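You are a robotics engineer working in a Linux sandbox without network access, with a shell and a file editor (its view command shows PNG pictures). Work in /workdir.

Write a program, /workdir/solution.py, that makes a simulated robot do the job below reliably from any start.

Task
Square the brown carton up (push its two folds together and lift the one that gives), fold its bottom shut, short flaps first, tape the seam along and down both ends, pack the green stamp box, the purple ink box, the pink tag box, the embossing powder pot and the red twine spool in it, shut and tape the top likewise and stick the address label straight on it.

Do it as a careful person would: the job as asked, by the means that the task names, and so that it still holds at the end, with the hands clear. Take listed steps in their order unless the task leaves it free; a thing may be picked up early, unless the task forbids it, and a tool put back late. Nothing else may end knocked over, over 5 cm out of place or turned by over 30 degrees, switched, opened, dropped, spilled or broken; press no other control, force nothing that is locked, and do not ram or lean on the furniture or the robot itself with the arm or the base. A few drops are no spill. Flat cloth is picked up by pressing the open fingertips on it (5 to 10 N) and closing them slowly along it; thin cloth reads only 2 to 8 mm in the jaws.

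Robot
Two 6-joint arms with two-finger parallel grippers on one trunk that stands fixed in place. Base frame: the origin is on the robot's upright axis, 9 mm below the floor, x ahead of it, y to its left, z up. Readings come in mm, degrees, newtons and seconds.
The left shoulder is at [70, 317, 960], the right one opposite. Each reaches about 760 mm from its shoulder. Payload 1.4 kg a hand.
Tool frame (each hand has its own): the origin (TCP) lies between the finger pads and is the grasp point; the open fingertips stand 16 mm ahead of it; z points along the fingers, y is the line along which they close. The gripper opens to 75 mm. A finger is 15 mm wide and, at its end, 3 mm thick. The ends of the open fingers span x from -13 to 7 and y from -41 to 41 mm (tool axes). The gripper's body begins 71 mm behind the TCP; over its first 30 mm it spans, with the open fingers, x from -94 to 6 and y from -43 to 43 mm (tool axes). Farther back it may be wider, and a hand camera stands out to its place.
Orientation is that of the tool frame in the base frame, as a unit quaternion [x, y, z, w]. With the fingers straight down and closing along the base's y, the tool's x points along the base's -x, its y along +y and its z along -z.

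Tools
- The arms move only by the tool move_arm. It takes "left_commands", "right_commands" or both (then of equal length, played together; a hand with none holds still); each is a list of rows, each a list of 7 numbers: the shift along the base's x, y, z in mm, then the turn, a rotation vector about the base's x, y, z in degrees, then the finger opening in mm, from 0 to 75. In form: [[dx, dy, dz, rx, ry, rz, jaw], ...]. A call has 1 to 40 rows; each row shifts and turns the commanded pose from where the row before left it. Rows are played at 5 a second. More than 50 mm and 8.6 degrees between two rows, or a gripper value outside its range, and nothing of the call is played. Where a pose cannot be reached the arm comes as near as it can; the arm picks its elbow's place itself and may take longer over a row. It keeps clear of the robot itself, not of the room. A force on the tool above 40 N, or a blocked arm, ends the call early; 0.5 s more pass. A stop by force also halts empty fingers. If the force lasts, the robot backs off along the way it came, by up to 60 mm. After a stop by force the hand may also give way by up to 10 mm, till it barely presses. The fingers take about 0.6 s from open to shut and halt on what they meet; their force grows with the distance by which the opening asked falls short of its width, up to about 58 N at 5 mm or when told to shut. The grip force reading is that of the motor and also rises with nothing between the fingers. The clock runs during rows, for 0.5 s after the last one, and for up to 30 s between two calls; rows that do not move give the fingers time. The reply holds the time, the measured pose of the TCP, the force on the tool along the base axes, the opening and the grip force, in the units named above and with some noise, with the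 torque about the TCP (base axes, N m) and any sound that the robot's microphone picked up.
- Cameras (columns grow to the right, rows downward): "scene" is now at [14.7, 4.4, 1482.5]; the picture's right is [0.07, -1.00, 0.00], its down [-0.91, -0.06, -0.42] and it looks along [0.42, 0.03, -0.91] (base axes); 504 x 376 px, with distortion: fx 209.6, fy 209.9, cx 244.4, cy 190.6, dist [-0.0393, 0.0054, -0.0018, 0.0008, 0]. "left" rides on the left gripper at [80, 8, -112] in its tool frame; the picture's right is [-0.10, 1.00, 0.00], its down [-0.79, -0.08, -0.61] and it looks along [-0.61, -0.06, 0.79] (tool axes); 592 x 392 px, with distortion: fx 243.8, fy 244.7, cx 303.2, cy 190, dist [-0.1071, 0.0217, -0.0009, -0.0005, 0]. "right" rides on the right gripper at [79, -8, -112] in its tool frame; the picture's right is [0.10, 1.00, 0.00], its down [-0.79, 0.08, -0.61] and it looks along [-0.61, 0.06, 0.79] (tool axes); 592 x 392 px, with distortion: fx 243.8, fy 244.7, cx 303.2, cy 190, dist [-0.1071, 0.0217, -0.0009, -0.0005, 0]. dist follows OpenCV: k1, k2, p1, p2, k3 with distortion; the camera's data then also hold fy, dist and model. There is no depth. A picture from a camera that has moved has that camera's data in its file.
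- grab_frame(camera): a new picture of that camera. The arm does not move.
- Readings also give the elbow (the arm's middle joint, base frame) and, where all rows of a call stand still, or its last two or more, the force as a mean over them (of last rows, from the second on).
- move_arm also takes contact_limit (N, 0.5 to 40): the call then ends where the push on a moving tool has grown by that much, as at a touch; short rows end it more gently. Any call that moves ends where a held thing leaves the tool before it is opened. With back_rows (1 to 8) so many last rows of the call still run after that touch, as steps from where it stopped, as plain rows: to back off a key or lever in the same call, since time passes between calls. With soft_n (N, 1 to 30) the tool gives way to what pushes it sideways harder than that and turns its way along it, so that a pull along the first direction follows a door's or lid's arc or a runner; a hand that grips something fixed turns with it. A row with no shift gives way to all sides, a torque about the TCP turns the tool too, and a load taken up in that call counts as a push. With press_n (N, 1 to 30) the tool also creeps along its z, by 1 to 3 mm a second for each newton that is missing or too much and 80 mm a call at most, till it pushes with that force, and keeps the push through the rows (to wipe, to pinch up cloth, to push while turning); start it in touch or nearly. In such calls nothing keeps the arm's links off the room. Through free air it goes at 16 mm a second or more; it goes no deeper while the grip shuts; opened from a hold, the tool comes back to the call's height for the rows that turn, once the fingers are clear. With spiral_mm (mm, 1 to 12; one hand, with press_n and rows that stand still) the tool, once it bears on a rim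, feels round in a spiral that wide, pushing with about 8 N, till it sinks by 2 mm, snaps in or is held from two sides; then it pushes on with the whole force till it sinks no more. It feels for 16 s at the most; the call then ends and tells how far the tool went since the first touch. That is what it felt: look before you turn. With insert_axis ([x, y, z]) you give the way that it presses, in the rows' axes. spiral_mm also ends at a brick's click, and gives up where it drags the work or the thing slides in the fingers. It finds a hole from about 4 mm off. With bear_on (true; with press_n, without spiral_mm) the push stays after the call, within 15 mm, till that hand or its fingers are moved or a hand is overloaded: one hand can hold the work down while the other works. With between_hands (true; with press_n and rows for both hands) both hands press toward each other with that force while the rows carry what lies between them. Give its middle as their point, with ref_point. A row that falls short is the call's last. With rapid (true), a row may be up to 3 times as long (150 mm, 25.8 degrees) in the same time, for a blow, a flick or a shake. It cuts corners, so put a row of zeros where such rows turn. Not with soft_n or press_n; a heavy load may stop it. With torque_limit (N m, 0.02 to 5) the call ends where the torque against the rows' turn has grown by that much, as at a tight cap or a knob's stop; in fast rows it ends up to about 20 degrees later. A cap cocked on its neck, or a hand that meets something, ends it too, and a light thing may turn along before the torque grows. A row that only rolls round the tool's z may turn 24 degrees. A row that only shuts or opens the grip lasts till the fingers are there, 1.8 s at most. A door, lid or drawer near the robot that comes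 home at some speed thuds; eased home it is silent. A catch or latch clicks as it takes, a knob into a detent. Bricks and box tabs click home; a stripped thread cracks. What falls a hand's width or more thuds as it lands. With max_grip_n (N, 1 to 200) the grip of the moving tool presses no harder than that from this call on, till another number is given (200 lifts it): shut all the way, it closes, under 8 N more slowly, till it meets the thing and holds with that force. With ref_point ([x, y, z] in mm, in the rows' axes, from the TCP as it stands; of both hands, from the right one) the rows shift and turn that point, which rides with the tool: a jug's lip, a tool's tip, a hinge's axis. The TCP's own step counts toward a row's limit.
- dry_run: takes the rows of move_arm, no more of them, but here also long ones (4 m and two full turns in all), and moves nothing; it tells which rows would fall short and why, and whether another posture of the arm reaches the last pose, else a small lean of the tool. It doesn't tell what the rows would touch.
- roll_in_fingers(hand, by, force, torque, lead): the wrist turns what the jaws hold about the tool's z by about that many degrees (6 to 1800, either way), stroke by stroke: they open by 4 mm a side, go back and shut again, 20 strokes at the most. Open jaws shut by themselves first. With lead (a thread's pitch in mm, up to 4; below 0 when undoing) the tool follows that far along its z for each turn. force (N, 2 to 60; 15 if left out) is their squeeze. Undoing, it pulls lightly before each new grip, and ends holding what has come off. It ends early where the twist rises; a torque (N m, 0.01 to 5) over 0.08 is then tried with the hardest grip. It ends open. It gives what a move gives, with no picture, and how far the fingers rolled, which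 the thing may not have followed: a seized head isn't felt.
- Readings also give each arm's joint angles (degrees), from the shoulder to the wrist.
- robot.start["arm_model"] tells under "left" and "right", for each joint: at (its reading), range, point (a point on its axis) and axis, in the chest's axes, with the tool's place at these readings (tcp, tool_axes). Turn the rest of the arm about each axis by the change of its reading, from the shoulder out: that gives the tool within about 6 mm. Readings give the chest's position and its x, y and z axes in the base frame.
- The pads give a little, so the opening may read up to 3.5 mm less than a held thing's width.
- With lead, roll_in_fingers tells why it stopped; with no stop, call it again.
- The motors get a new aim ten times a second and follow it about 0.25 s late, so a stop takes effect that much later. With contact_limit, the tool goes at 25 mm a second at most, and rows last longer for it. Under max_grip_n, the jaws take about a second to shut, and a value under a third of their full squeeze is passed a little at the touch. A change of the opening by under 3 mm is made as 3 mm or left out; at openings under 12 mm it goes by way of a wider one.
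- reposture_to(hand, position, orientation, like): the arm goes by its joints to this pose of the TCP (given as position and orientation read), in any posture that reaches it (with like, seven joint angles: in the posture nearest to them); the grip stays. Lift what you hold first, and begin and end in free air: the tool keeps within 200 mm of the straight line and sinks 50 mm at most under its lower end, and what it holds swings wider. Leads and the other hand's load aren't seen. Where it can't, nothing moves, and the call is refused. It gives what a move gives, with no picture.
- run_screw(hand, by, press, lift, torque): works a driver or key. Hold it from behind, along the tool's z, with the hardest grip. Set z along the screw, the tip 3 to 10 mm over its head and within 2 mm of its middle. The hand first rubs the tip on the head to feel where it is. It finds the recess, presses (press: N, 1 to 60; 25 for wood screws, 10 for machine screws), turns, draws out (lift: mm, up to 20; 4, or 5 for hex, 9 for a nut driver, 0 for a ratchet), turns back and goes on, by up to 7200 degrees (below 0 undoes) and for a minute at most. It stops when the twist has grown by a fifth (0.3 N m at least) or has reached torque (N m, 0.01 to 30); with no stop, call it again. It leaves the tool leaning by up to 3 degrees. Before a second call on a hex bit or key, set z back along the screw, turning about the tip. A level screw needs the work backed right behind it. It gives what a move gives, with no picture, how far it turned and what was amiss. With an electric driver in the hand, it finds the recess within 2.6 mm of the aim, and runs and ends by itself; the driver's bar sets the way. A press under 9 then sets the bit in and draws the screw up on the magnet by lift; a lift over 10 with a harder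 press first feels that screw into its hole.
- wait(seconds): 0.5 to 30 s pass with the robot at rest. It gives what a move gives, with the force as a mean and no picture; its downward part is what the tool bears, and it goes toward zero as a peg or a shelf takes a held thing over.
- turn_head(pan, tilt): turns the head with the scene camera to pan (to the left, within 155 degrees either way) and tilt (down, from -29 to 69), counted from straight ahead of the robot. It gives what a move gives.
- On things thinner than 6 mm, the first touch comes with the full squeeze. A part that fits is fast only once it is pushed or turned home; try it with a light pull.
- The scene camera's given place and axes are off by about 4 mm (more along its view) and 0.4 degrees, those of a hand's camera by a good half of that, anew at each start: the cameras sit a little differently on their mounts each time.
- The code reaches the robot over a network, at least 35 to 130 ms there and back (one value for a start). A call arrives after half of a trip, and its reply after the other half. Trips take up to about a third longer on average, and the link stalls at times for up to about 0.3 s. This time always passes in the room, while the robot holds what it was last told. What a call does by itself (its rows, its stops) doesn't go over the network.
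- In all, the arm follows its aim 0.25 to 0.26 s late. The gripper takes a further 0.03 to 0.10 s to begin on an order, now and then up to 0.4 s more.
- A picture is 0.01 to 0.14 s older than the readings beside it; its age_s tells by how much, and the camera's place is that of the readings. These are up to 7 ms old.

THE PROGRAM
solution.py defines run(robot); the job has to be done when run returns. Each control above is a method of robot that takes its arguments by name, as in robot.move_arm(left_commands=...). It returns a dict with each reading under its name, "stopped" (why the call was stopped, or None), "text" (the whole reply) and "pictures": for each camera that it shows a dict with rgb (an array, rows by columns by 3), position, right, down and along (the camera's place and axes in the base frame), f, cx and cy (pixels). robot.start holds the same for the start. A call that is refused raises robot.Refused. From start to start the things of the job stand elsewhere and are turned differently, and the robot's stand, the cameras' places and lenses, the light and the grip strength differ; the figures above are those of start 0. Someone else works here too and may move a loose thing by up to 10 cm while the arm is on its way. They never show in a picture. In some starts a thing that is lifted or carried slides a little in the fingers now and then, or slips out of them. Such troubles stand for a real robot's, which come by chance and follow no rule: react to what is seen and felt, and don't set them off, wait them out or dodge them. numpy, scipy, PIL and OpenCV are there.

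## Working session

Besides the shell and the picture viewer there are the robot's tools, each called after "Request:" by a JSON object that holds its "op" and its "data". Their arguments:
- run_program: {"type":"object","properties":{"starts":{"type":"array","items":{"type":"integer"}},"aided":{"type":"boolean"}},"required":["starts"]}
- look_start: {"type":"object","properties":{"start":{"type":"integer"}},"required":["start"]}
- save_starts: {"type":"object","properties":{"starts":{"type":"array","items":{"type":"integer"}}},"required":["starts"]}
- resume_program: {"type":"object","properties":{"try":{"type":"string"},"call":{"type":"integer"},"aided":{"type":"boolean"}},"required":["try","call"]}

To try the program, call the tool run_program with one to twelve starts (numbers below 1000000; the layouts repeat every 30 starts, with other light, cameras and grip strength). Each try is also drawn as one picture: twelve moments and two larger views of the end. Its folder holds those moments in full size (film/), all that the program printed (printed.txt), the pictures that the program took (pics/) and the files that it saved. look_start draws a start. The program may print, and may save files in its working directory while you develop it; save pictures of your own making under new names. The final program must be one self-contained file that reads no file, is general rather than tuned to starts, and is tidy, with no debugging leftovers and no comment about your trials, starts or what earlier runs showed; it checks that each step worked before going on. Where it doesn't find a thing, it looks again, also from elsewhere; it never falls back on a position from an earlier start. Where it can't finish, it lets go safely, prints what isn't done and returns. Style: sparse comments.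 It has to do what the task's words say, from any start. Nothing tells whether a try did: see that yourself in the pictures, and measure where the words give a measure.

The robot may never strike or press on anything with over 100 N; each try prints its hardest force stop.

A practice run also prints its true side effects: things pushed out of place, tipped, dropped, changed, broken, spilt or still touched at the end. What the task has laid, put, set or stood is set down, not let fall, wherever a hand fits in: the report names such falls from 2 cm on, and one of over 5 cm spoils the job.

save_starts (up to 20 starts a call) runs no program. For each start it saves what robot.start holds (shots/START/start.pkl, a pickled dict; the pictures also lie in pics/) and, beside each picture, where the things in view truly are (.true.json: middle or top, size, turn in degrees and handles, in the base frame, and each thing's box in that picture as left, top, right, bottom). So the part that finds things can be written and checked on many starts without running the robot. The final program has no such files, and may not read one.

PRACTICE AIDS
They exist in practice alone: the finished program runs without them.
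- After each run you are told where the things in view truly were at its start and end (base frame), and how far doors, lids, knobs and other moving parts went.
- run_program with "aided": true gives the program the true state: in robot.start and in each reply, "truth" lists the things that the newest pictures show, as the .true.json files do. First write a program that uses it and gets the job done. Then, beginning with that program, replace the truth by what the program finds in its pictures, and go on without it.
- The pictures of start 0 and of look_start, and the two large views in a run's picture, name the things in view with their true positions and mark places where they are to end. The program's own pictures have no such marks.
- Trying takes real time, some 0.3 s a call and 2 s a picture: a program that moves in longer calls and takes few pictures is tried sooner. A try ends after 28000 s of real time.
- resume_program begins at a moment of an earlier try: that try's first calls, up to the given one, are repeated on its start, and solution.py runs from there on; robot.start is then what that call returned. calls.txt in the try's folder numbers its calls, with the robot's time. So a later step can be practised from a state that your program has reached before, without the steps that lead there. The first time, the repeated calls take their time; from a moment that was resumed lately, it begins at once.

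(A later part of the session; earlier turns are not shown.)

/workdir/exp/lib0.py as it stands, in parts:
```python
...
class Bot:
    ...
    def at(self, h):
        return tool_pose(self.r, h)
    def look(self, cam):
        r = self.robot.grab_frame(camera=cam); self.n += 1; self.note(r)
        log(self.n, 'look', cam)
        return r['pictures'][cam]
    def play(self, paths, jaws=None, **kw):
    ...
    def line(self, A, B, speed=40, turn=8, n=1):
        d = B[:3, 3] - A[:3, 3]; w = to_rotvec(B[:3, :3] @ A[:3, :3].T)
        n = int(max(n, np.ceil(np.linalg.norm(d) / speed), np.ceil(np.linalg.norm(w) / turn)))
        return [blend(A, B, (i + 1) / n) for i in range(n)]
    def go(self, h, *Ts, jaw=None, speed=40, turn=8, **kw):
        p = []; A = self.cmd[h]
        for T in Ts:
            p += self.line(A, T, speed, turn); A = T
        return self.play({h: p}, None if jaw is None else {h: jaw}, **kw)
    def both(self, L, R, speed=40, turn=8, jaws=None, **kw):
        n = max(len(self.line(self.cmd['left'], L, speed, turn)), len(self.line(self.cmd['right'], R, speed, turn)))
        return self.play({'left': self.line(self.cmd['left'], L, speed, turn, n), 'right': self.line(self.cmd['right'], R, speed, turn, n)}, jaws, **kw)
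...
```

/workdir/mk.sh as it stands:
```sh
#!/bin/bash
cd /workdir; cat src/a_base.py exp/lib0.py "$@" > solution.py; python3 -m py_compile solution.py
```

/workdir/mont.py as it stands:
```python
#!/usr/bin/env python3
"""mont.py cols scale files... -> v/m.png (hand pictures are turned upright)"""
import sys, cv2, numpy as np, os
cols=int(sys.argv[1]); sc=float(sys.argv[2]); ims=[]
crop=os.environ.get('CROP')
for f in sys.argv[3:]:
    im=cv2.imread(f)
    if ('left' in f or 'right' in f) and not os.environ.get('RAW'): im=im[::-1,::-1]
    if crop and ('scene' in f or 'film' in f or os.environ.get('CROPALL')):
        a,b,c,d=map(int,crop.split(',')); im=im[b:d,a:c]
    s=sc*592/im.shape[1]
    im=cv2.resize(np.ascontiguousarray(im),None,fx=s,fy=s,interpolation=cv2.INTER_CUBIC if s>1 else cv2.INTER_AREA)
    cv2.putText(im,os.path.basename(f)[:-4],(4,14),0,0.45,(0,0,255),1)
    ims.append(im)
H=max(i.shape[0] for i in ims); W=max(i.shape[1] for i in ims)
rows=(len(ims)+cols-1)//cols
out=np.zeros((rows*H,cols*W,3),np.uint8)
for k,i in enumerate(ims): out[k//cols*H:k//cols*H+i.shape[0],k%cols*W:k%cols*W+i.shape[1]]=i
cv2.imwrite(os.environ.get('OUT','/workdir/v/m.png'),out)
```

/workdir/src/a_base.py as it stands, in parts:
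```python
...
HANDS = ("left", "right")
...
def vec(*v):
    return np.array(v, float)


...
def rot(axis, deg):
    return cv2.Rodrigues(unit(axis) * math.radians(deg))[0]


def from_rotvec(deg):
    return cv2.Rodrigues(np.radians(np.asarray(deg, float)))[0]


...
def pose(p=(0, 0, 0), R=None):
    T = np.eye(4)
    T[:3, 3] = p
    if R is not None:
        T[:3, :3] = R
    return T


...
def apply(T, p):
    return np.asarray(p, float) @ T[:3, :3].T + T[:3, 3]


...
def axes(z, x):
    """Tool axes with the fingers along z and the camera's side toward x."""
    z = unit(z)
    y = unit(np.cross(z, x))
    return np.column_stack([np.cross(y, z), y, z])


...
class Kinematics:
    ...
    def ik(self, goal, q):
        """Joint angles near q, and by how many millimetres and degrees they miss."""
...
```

Request:
{"op": "run_program", "data": {"starts": [0], "aided": true}}

```text
start 0: the program ran to its end; ended at 32 s after 34 calls; force stops 0; side effects: none; picture: runs/004_start0/film.png
truly, at the start (base frame, mm): green stamp box middle [577.0, 557.0, 770.0], turned -91.0 degrees; brown carton inside top [423.0, 256.0, 828.0], turned -70.0 degrees; purple ink box middle [489.0, 559.0, 768.0], turned -91.0 degrees; pink tag box middle [399.0, 561.0, 766.0], turned -91.0 degrees; embossing powder pot middle [533.0, 476.0, 774.0], turned -91.0 degrees; red twine spool middle [438.0, 478.0, 775.0], turned -91.0 degrees; address label middle [540.0, -255.0, 824.0], turned -82.0 degrees; brown carton back bottom flap middle [434.0, 100.0, 760.0], turned to 0.0 degrees (shut 90.0, open 0.0); red tape gun middle [529.0, -58.0, 778.0], turned 1.0 degrees; brown carton front bottom flap middle [382.0, 241.0, 751.0], turned to 0.0 degrees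 (shut 90.0, open 0.0); brown carton back wall middle [517.0, 131.0, 760.0], turned to 178.0 degrees (shut 90.0, open 0.0); brown carton left bottom flap middle [375.0, 270.0, 757.0], turned to 0.0 degrees (shut 90.0, open 0.0); order goods board middle [484.0, 523.0, 754.0], turned -91.0 degrees; brown carton left wall middle [455.0, 300.0, 757.0], turned to 2.0 degrees (shut 90.0, open 0.0); brown carton back top flap middle [601.0, 162.0, 760.0], turned to 0.0 degrees (shut 90.0, open 0.0); label feeder middle [566.0, -252.0, 787.0], turned -82.0 degrees
truly, at the end (base frame, mm): green stamp box middle [577.0, 557.0, 770.0], turned -91.0 degrees; brown carton inside top [423.0, 256.0, 828.0], turned -70.0 degrees; purple ink box middle [489.0, 559.0, 768.0], turned -91.0 degrees; pink tag box middle [399.0, 561.0, 766.0], turned -91.0 degrees; embossing powder pot middle [533.0, 476.0, 774.0], turned -91.0 degrees; red twine spool middle [438.0, 478.0, 775.0], turned -91.0 degrees; address label middle [540.0, -255.0, 824.0], turned -82.0 degrees; red tape gun middle [526.0, -65.0, 778.0], turned -7.0 degrees; brown carton right bottom flap middle [448.0, 73.0, 754.0], turned to -0.0 degrees (shut 90.0, open 0.0); brown carton back bottom flap middle [434.0, 100.0, 760.0], turned to 0.0 degrees (shut 90.0, open 0.0); brown carton left bottom flap middle [375.0, 270.0, 757.0], turned to 0.0 degrees (shut 90.0, open 0.0); brown carton left wall middle [455.0, 300.0, 757.0], turned to 2.0 degrees (shut 90.0, open 0.0); brown carton front bottom flap middle [382.0, 241.0, 751.0], turned to 0.0 degrees (shut 90.0, open 0.0); label feeder middle [566.0, -252.0, 787.0], turned -82.0 degrees; brown carton left top flap middle [534.0, 329.0, 757.0], turned to 0.0 degrees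 (shut 90.0, open 0.0); brown carton back wall middle [517.0, 131.0, 760.0], turned to 178.0 degrees (shut 90.0, open 0.0)
truly, parts that move: brown carton back bottom flap turns from 90 (shut) to 0 (open) degrees: 0 at the start, 0 to 0 on the way, 0 at the end; brown carton front bottom flap turns from 90 (shut) to 0 (open) degrees: 0 at the start, 0 to 0 on the way, 0 at the end; brown carton back wall turns from 90 (shut) to 0 (open) degrees: 178 at the start, 178 to 178 on the way, 178 at the end; brown carton left bottom flap turns from 90 (shut) to 0 (open) degrees: 0 at the start, 0 to 0 on the way, 0 at the end; brown carton left wall turns from 90 (shut) to 0 (open) degrees: 2 at the start, 2 to 2 on the way, 2 at the end; brown carton back top flap turns from 90 (shut) to 0 (open) degrees: 0 at the start, 0 to 0 on the way, 0 at the end; brown carton right top flap turns from 90 (shut) to 0 (open) degrees: -0 at the start, -0 to -0 on the way, -0 at the end; brown carton right bottom flap turns from 90 (shut) to 0 (open) degrees: -0 at the start, -0 to -0 on the way, -0 at the end
```

```bash
cd /workdir; ls runs/004_start0/ runs/004_start0/pics | grep -v json | tr '\n' ' '; tail -14 runs/004_start0/log.txt; grep UNR runs/004_start0/log.txt; P=runs/004_start0/pics; ./mont.py 3 1.1 $(ls $P/*.png | grep -v 000_)
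```

```text
runs/004_start0/: calls.txt film film.png log.txt pics printed.txt solution.py  runs/004_start0/pics: 000_left.png 000_right.png 000_scene.png 003_right.png 006_right.png 008_right.png 010_right.png 012_right.png 016_right.png 018_right.png 022_left.png 024_left.png 026_left.png 028_left.png 031_left.png 034_right.png 037_right.png 039_right.png 24 t22.4 left [739.1 327.3 921.1] err [-0.9 -2.7  1.1] [-0.2 -0.2 -0.2] F [-15.0, -0.4, -1.5] [0.03, -0.07, 0.05] w 75.0 0.1 q [-2.  61.1 41.9 20.4 90.1 -4.2] 
25 look left
26 t23.7 left [738.2 231.6 922.1] err [-1.8  1.6  2.1] [ 0.4 -0.5  0.1] F [9.0, 0.0, 0.7] [0.03, 0.1, -0.06] w 75.0 0.1 q [ 5.  61.7 40.8 20.8 89.6  9.8] 
27 look left
28 t26.1 left [401.  299.  997.8] err [ 1.  -1.  -2.2] [-0.3 -0.5  0.1] F [10.2, 0.1, 4.9] [-0.03, 0.03, 0.04] w 75.0 0.1 q [ 0.  25.5 69.1 84.9 89.6  0. ] 
29 t27.9 right [433.9 -75.8 806.2] err [-2.1  1.2 28.2] [0.9 0.3 0.2] F [-2.4, -1.8, 10.6] [0.18, 0.04, -0.03] w 60.0 0.0 q [27.9 53.5 66.6 59.9 89.  27.7] 
30 look right
31 t29.3 right [434.9 -72.  807. ] err [-1.1  5.  29. ] [2.1 0.5 0.1] F [-3.6, -1.1, 8.7] [0.02, -0.04, 0.02] w 0.0 44.4 q [27.9 53.5 66.5 59.4 88.  27.8] 
   EXTRA {'left_mean force': [2.75, -0.52, 0.71], 'right_mean force': [-2.8, -1.44, 9.67]}
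32 look right
      red tape gun {'centre': [526.0, -65.0, 782.0], 'size': [307.0, 125.0, 58.0], 'yaw': -8.0, 'tilt': 6, 'foot_top_z': [737.0, 827.0], 'handles': [[432.0, -69.0, 772.0]]}
33 t31.8 right [399.5 -77.4 895.5] err [-0.5 -0.4 -4.5] [0.1 0.6 0.1] F [-6.6, -4.3, -1.7] [0.06, -0.05, 0.01] w 0.0 44.4 q [30.  41.3 67.7 71.5 89.6 29.9] 
34 look right
      red tape gun {'centre': [526.0, -65.0, 778.0], 'size': [307.0, 125.0, 58.0], 'yaw': -7.0, 'tilt': 0, 'foot_top_z': [749.0, 807.0], 'handles': [[431.0, -71.0, 778.0]]}
```

View /workdir/v/m.png

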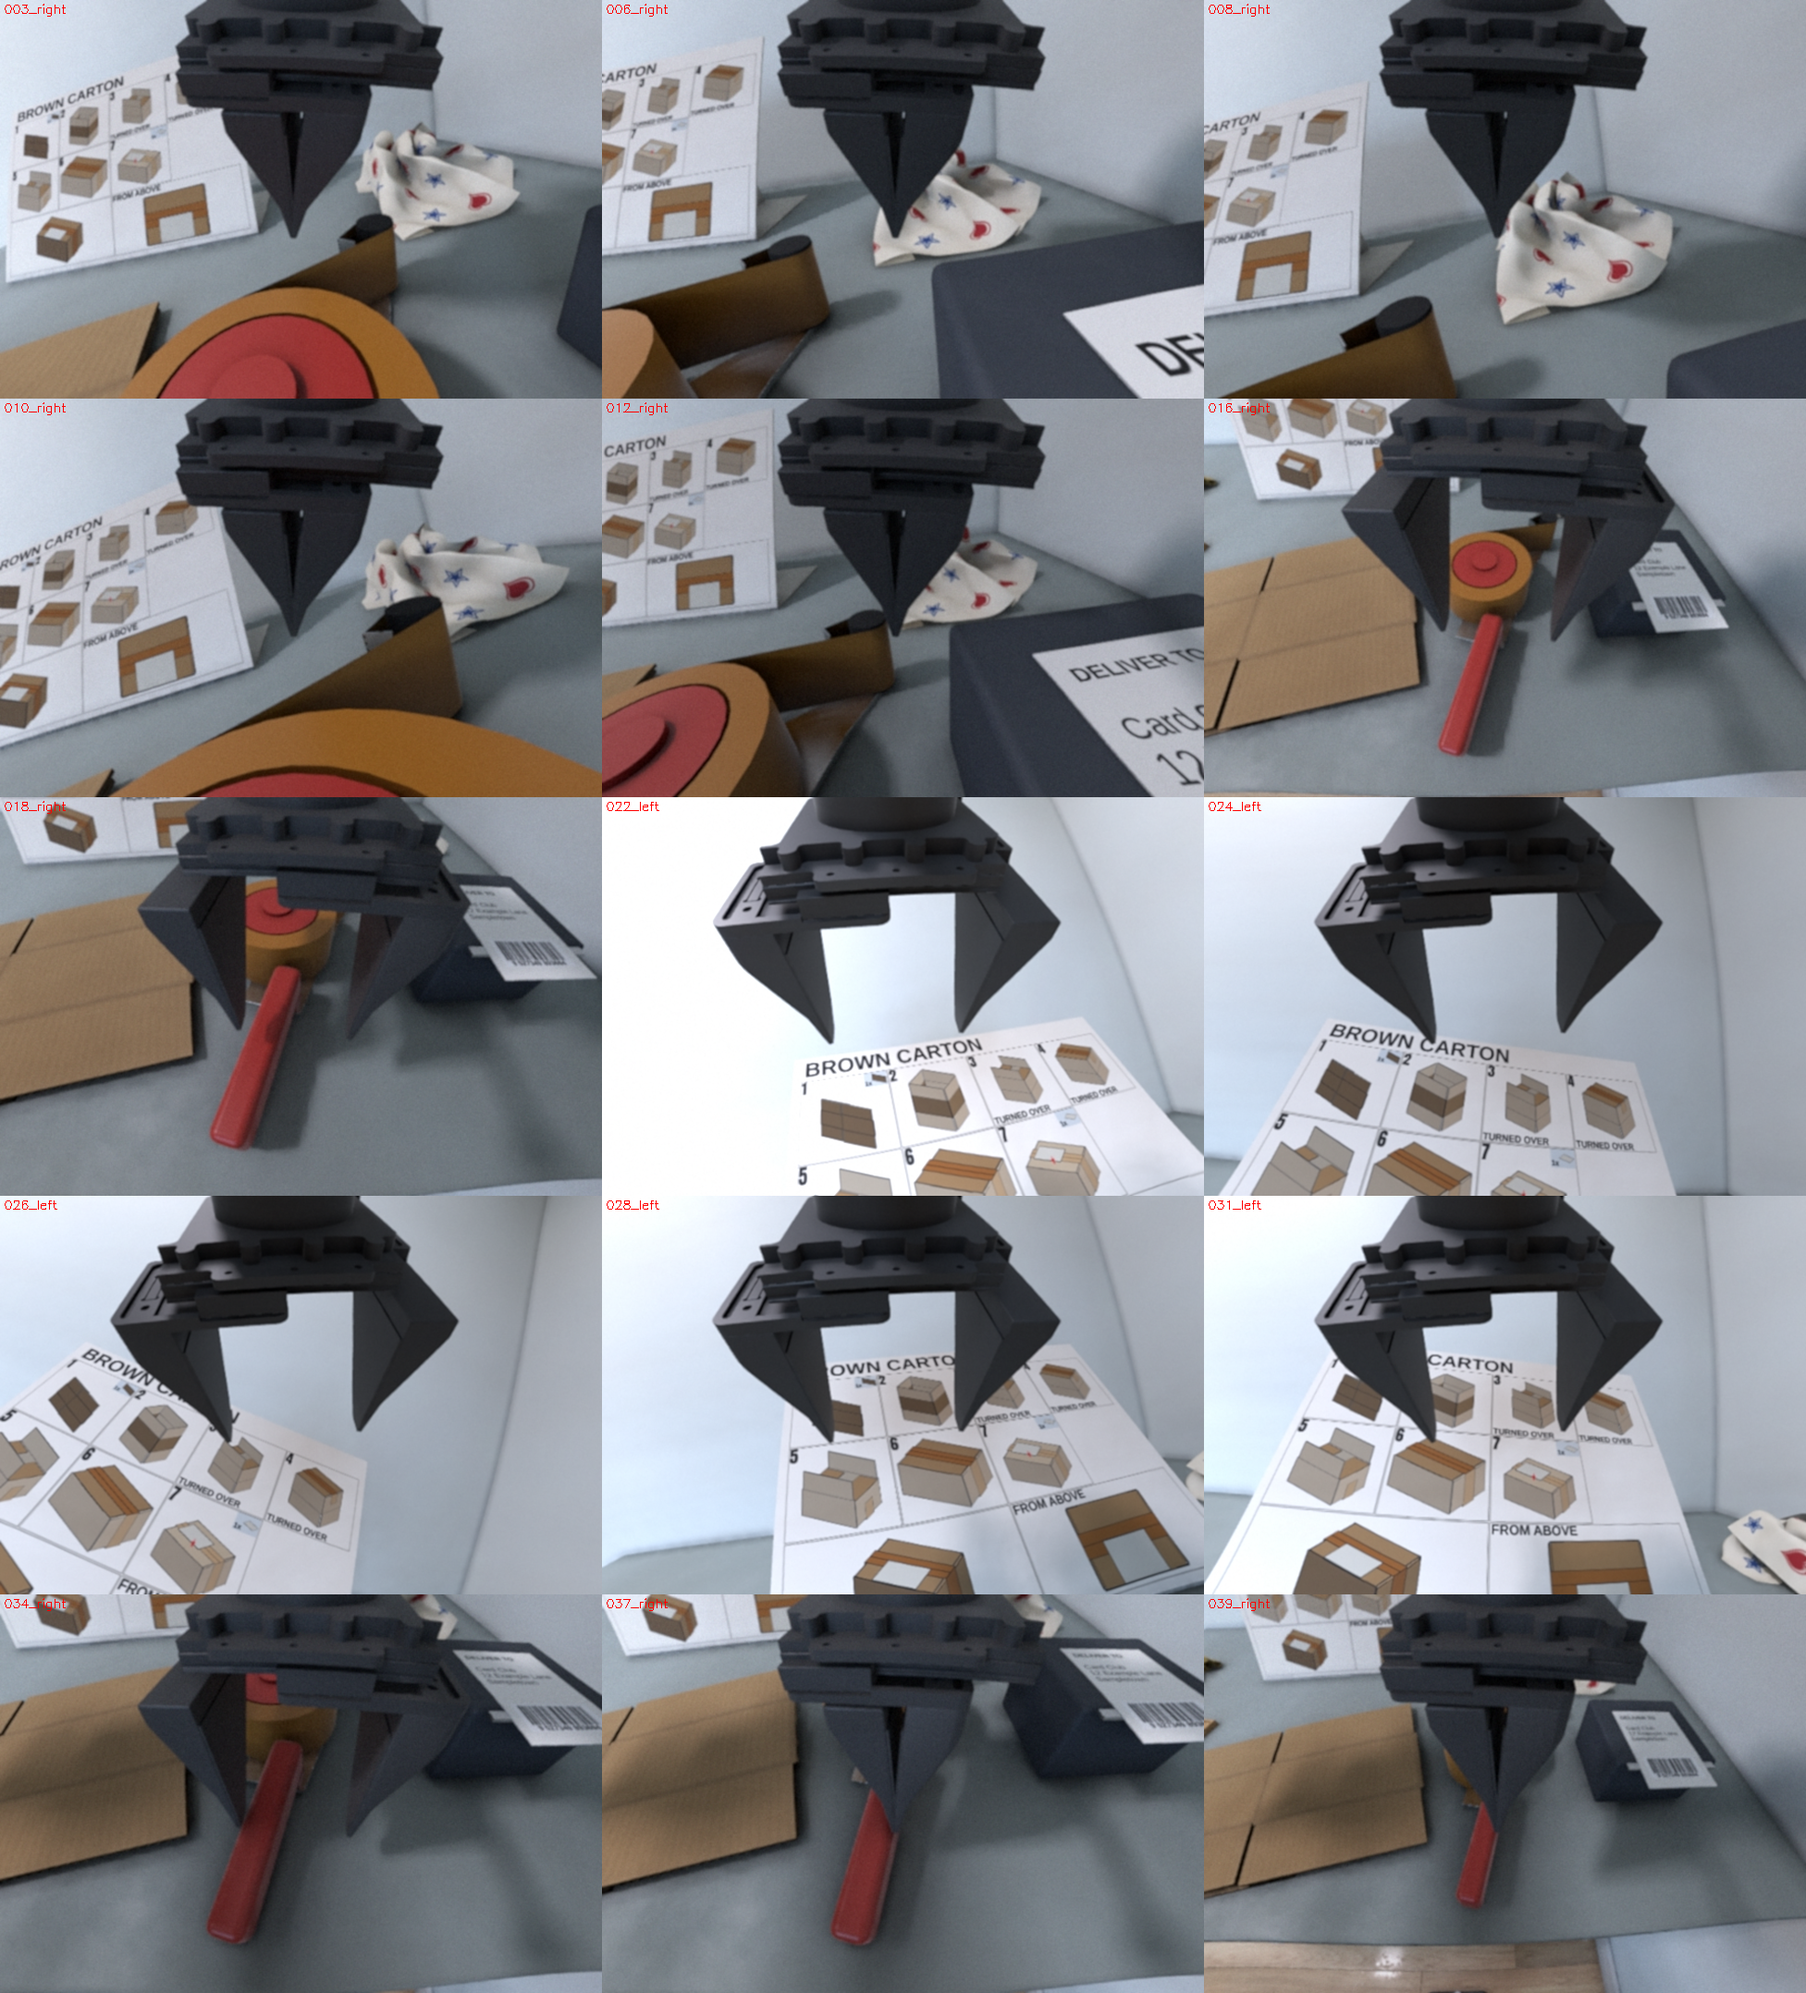

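```bash
cd /workdir; cat > exp/e2.py <<'EOF'
def run(robot):
    import pickle
    b = Bot(robot)
    rng = np.random.default_rng(1)
    data = []
    park = {'left': pose((200, 480, 1000), axes(-Z, -X)), 'right': pose((270, -330, 1000), axes(-Z, -X))}
    b.both(park['left'], park['right'], jaws={'left': 0, 'right': 0})
    data.append(('scene', None, b.look('scene'), dict(b.truth)))
    for pan, tilt in [(-15, 45), (30, 50)]:
        robot.turn_head(pan=pan, tilt=tilt)
        data.append(('scene', None, b.look('scene'), dict(b.truth)))
    for h in HANDS:
        K = b.kin[h]; n = 0
        while n < 30:
            p = vec(rng.uniform(280, 560), rng.uniform(0, 450) if h == 'left' else rng.uniform(-300, 100), rng.uniform(880, 1020))
            R = rot(Z, rng.uniform(-70, 70)) @ axes(-Z, -X)
            R = from_rotvec([rng.uniform(-40, 40), rng.uniform(-45, 10), 0]) @ R
            T = pose(p, R)
            cam = apply(T, (80, 0, -112))
            if cam[2] < 930 or cam[0] < 220: continue
            path = b.line(b.cmd[h], T)
            q = b.q(h); ok = True
            for P in path:
                q, e, a = K.ik(P, q)
                if e > 0.5 or a > 0.3 or (q < K.low + 4).any() or (q > K.high - 3).any() or q[2] < 30: ok = False; break
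            if not ok: continue
            q0 = b.q(h)
            r = b.play({h: path + [T]})
            if r['stopped']: print(r['stopped'])
            data.append((h, dict(q=b.q(h), q0=q0, T=b.at(h), F=r[h + '_ft_force'], M=r[h + '_wrist_torque']), b.look(h), None)); n += 1
        b.go(h, park[h])
    pickle.dump((robot.start, data), open('cal.pkl', 'wb'))
EOF
./mk.sh exp/e2.py
```

```text
(no output)
```

Request:
{"op": "run_program", "data": {"starts": [0,9,11]}}

```text
start 0: the program ran to its end; ended at 167 s after 128 calls; force stops 0; side effects: none; picture: runs/005_start0/film.png
truly, at the start (base frame, mm): green stamp box middle [577.0, 557.0, 770.0], turned -91.0 degrees; brown carton inside top [423.0, 256.0, 828.0], turned -70.0 degrees; purple ink box middle [489.0, 559.0, 768.0], turned -91.0 degrees; pink tag box middle [399.0, 561.0, 766.0], turned -91.0 degrees; embossing powder pot middle [533.0, 476.0, 774.0], turned -91.0 degrees; red twine spool middle [438.0, 478.0, 775.0], turned -91.0 degrees; address label middle [540.0, -255.0, 824.0], turned -82.0 degrees; brown carton back bottom flap middle [434.0, 100.0, 760.0], turned to 0.0 degrees (shut 90.0, open 0.0); red tape gun middle [529.0, -58.0, 778.0], turned 1.0 degrees; brown carton front bottom flap middle [382.0, 241.0, 751.0], turned to 0.0 degrees (shut 90.0, open 0.0); brown carton back wall middle [517.0, 131.0, 760.0], turned to 178.0 degrees (shut 90.0, open 0.0); brown carton left bottom flap middle [375.0, 270.0, 757.0], turned to 0.0 degrees (shut 90.0, open 0.0); order goods board middle [484.0, 523.0, 754.0], turned -91.0 degrees; brown carton left wall middle [455.0, 300.0, 757.0], turned to 2.0 degrees (shut 90.0, open 0.0); brown carton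 back top flap middle [601.0, 162.0, 760.0], turned to 0.0 degrees (shut 90.0, open 0.0); label feeder middle [566.0, -252.0, 787.0], turned -82.0 degrees
truly, at the end (base frame, mm): green stamp box middle [577.0, 557.0, 770.0], turned -91.0 degrees; brown carton inside top [423.0, 256.0, 828.0], turned -70.0 degrees; purple ink box middle [489.0, 559.0, 768.0], turned -91.0 degrees; pink tag box middle [399.0, 561.0, 766.0], turned -91.0 degrees; embossing powder pot middle [533.0, 476.0, 774.0], turned -91.0 degrees; red twine spool middle [438.0, 478.0, 775.0], turned -91.0 degrees; address label middle [540.0, -255.0, 824.0], turned -82.0 degrees; brown carton left bottom flap middle [375.0, 270.0, 757.0], turned to 0.0 degrees (shut 90.0, open 0.0); label feeder middle [566.0, -252.0, 787.0], turned -82.0 degrees; order goods board middle [484.0, 523.0, 754.0], turned -91.0 degrees; brown carton front bottom flap middle [382.0, 241.0, 751.0], turned to 0.0 degrees (shut 90.0, open 0.0); brown carton left wall middle [455.0, 300.0, 757.0], turned to 2.0 degrees (shut 90.0, open 0.0); brown carton left top flap middle [534.0, 329.0, 757.0], turned to 0.0 degrees (shut 90.0, open 0.0)
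truly, parts that move: brown carton back bottom flap turns from 90 (shut) to 0 (open) degrees: 0 at the start, 0 to 0 on the way, 0 at the end; brown carton front bottom flap turns from 90 (shut) to 0 (open) degrees: 0 at the start, 0 to 0 on the way, 0 at the end; brown carton back wall turns from 90 (shut) to 0 (open) degrees: 178 at the start, 178 to 178 on the way, 178 at the end; brown carton left bottom flap turns from 90 (shut) to 0 (open) degrees: 0 at the start, 0 to 0 on the way, 0 at the end; brown carton left wall turns from 90 (shut) to 0 (open) degrees: 2 at the start, 2 to 2 on the way, 2 at the end; brown carton back top flap turns from 90 (shut) to 0 (open) degrees: 0 at the start, 0 to 0 on the way, 0 at the end; brown carton left top flap turns from 90 (shut) to 0 (open) degrees: 0 at the start, 0 to 0 on the way, 0 at the end; brown carton front top flap turns from 90 (shut) to 0 (open) degrees: 0 at the start, 0 to 0 on the way, 0 at the end

start 9: the program ran to its end; ended at 167 s after 128 calls; force stops 0; side effects: none; picture: runs/005_start9/film.png
truly, at the start (base frame, mm): brown carton middle [471.0, 29.0, 742.0], turned -91.0 degrees; green stamp box middle [448.0, 426.0, 762.0], turned -21.0 degrees; brown carton inside top [426.0, 30.0, 819.0], turned -91.0 degrees; purple ink box middle [417.0, 344.0, 760.0], turned -21.0 degrees; pink tag box middle [385.0, 259.0, 758.0], turned -21.0 degrees; embossing powder pot middle [510.0, 358.0, 766.0], turned -21.0 degrees; red twine spool middle [476.0, 269.0, 767.0], turned -21.0 degrees; address label middle [432.0, -468.0, 816.0], turned -102.0 degrees; red tape gun middle [393.0, -287.0, 770.0], turned -11.0 degrees; label feeder middle [458.0, -474.0, 778.0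], turned -102.0 degrees; brown carton right bottom flap middle [382.0, -150.0, 745.0], turned to -0.0 degrees (shut 90.0, open 0.0); brown carton back bottom flap middle [379.0, -119.0, 752.0], turned to 0.0 degrees (shut 90.0, open 0.0); order goods board middle [449.0, 327.0, 746.0], turned -21.0 degrees; brown carton back wall middle [468.0, -121.0, 752.0], turned to 178.0 degrees (shut 90.0, open 0.0); brown carton back top flap middle [556.0, -123.0, 752.0], turned to 0.0 degrees (shut 90.0, open 0.0)
truly, at the end (base frame, mm): green stamp box middle [448.0, 426.0, 762.0], turned -21.0 degrees; brown carton inside top [426.0, 30.0, 819.0], turned -91.0 degrees; purple ink box middle [417.0, 344.0, 760.0], turned -21.0 degrees; pink tag box middle [385.0, 259.0, 758.0], turned -21.0 degrees; embossing powder pot middle [510.0, 358.0, 766.0], turned -21.0 degrees; red twine spool middle [476.0, 269.0, 767.0], turned -21.0 degrees; address label middle [432.0, -468.0, 816.0], turned -102.0 degrees; red tape gun middle [393.0, -287.0, 770.0], turned -11.0 degrees; brown carton right bottom flap middle [382.0, -150.0, 745.0], turned to -0.0 degrees (shut 90.0, open 0.0); label feeder middle [458.0, -474.0, 778.0], turned -102.0 degrees; brown carton back bottom flap middle [379.0, -119.0, 752.0], turned to 0.0 degrees (shut 90.0, open 0.0); brown carton back wall middle [468.0, -121.0, 752.0], turned to 178.0 degrees (shut 90.0, open 0.0); order goods board middle [449.0, 327.0, 746.0], turned -21.0 degrees; brown carton back top flap middle [556.0, -123.0, 752.0], turned to 0.0 degrees (shut 90.0, open 0.0)
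truly, parts that move: brown carton right bottom flap turns from 90 (shut) to 0 (open) degrees: -0 at the start, -0 to -0 on the way, -0 at the end; brown carton back bottom flap turns from 90 (shut) to 0 (open) degrees: 0 at the start, 0 to 0 on the way, 0 at the end; brown carton back wall turns from 90 (shut) to 0 (open) degrees: 178 at the start, 178 to 178 on the way, 178 at the end; brown carton back top flap turns from 90 (shut) to 0 (open) degrees: 0 at the start, 0 to 0 on the way, 0 at the end; brown carton left bottom flap turns from 90 (shut) to 0 (open) degrees: 0 at the start, 0 to 0 on the way, 0 at the end; brown carton left wall turns from 90 (shut) to 0 (open) degrees: 2 at the start, 2 to 2 on the way, 2 at the end; brown carton left top flap turns from 90 (shut) to 0 (open) degrees: 0 at the start, 0 to 0 on the way, 0 at the end; brown carton front top flap turns from 90 (shut) to 0 (open) degrees: 0 at the start, 0 to 0 on the way, 0 at the end

start 11: the program ran to its end; ended at 170 s after 128 calls; force stops 0; side effects: none; picture: runs/005_start11/film.png
truly, at the start (base frame, mm): brown carton middle [447.0, 50.0, 735.0], turned -77.0 degrees; green stamp box middle [427.0, 452.0, 754.0], turned -23.0 degrees; brown carton inside top [404.0, 39.0, 812.0], turned -77.0 degrees; purple ink box middle [393.0, 371.0, 752.0], turned -23.0 degrees; pink tag box middle [358.0, 288.0, 750.0], turned -23.0 degrees; embossing powder pot middle [486.0, 382.0, 758.0], turned -23.0 degrees; red twine spool middle [449.0, 294.0, 759.0], turned -23.0 degrees; address label middle [561.0, -459.0, 808.0], turned -71.0 degrees; label feeder middle [586.0, -450.0, 771.0], turned -71.0 degrees; red tape gun middle [493.0, -261.0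, 762.0], turned -8.0 degrees; order goods board middle [424.0, 354.0, 738.0], turned -23.0 degrees; brown carton right bottom flap middle [407.0, -145.0, 738.0], turned to -0.0 degrees (shut 90.0, open 0.0); brown carton back bottom flap middle [396.0, -117.0, 744.0], turned to 0.0 degrees (shut 90.0, open 0.0); brown carton right wall middle [489.0, -125.0, 738.0], turned to 2.0 degrees (shut 90.0, open 0.0); brown carton back wall middle [482.0, -96.0, 744.0], turned to 178.0 degrees (shut 90.0, open 0.0)
truly, at the end (base frame, mm): green stamp box middle [427.0, 452.0, 754.0], turned -23.0 degrees; brown carton inside top [404.0, 39.0, 812.0], turned -77.0 degrees; purple ink box middle [393.0, 371.0, 752.0], turned -23.0 degrees; pink tag box middle [358.0, 288.0, 750.0], turned -23.0 degrees; embossing powder pot middle [486.0, 382.0, 758.0], turned -23.0 degrees; red twine spool middle [449.0, 294.0, 759.0], turned -23.0 degrees; address label middle [561.0, -459.0, 808.0], turned -71.0 degrees; brown carton right bottom flap middle [407.0, -145.0, 738.0], turned to -0.0 degrees (shut 90.0, open 0.0); red tape gun middle [493.0, -261.0, 762.0], turned -8.0 degrees; brown carton back bottom flap middle [396.0, -117.0, 744.0], turned to 0.0 degrees (shut 90.0, open 0.0); order goods board middle [424.0, 354.0, 738.0], turned -23.0 degrees; brown carton back wall middle [482.0, -96.0, 744.0], turned to 178.0 degrees (shut 90.0, open 0.0); label feeder middle [586.0, -450.0, 771.0], turned -71.0 degrees
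truly, parts that move: brown carton right bottom flap turns from 90 (shut) to 0 (open) degrees: -0 at the start, -0 to -0 on the way, -0 at the end; brown carton back bottom flap turns from 90 (shut) to 0 (open) degrees: 0 at the start, 0 to 0 on the way, 0 at the end; brown carton right wall turns from 90 (shut) to 0 (open) degrees: 2 at the start, 2 to 2 on the way, 2 at the end; brown carton back wall turns from 90 (shut) to 0 (open) degrees: 178 at the start, 178 to 178 on the way, 178 at the end; brown carton left top flap turns from 90 (shut) to 0 (open) degrees: 0 at the start, 0 to 0 on the way, 0 at the end; brown carton left wall turns from 90 (shut) to 0 (open) degrees: 2 at the start, 2 to 2 on the way, 2 at the end; brown carton front top flap turns from 90 (shut) to 0 (open) degrees: 0 at the start, 0 to 0 on the way, 0 at the end; brown carton left bottom flap turns from 90 (shut) to 0 (open) degrees: 0 at the start, 0 to 0 on the way, 0 at the end
```

```bash
cd /workdir; ls -la --time-style=full-iso runs/005_start*/cal.pkl; P=runs/005_start9/pics; ./mont.py 4 0.75 $(ls $P/*.png | grep -v 000_ | awk 'NR<=3 || NR%5==0')
```

```text
-rw-r--r-- 1 agent agent 45497504 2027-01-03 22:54:14.295661486 +0000 runs/005_start0/cal.pkl
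-rw-r--r-- 1 agent agent 45497510 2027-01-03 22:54:15.975661547 +0000 runs/005_start11/cal.pkl
-rw-r--r-- 1 agent agent 45497513 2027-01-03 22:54:15.787661540 +0000 runs/005_start9/cal.pkl
```

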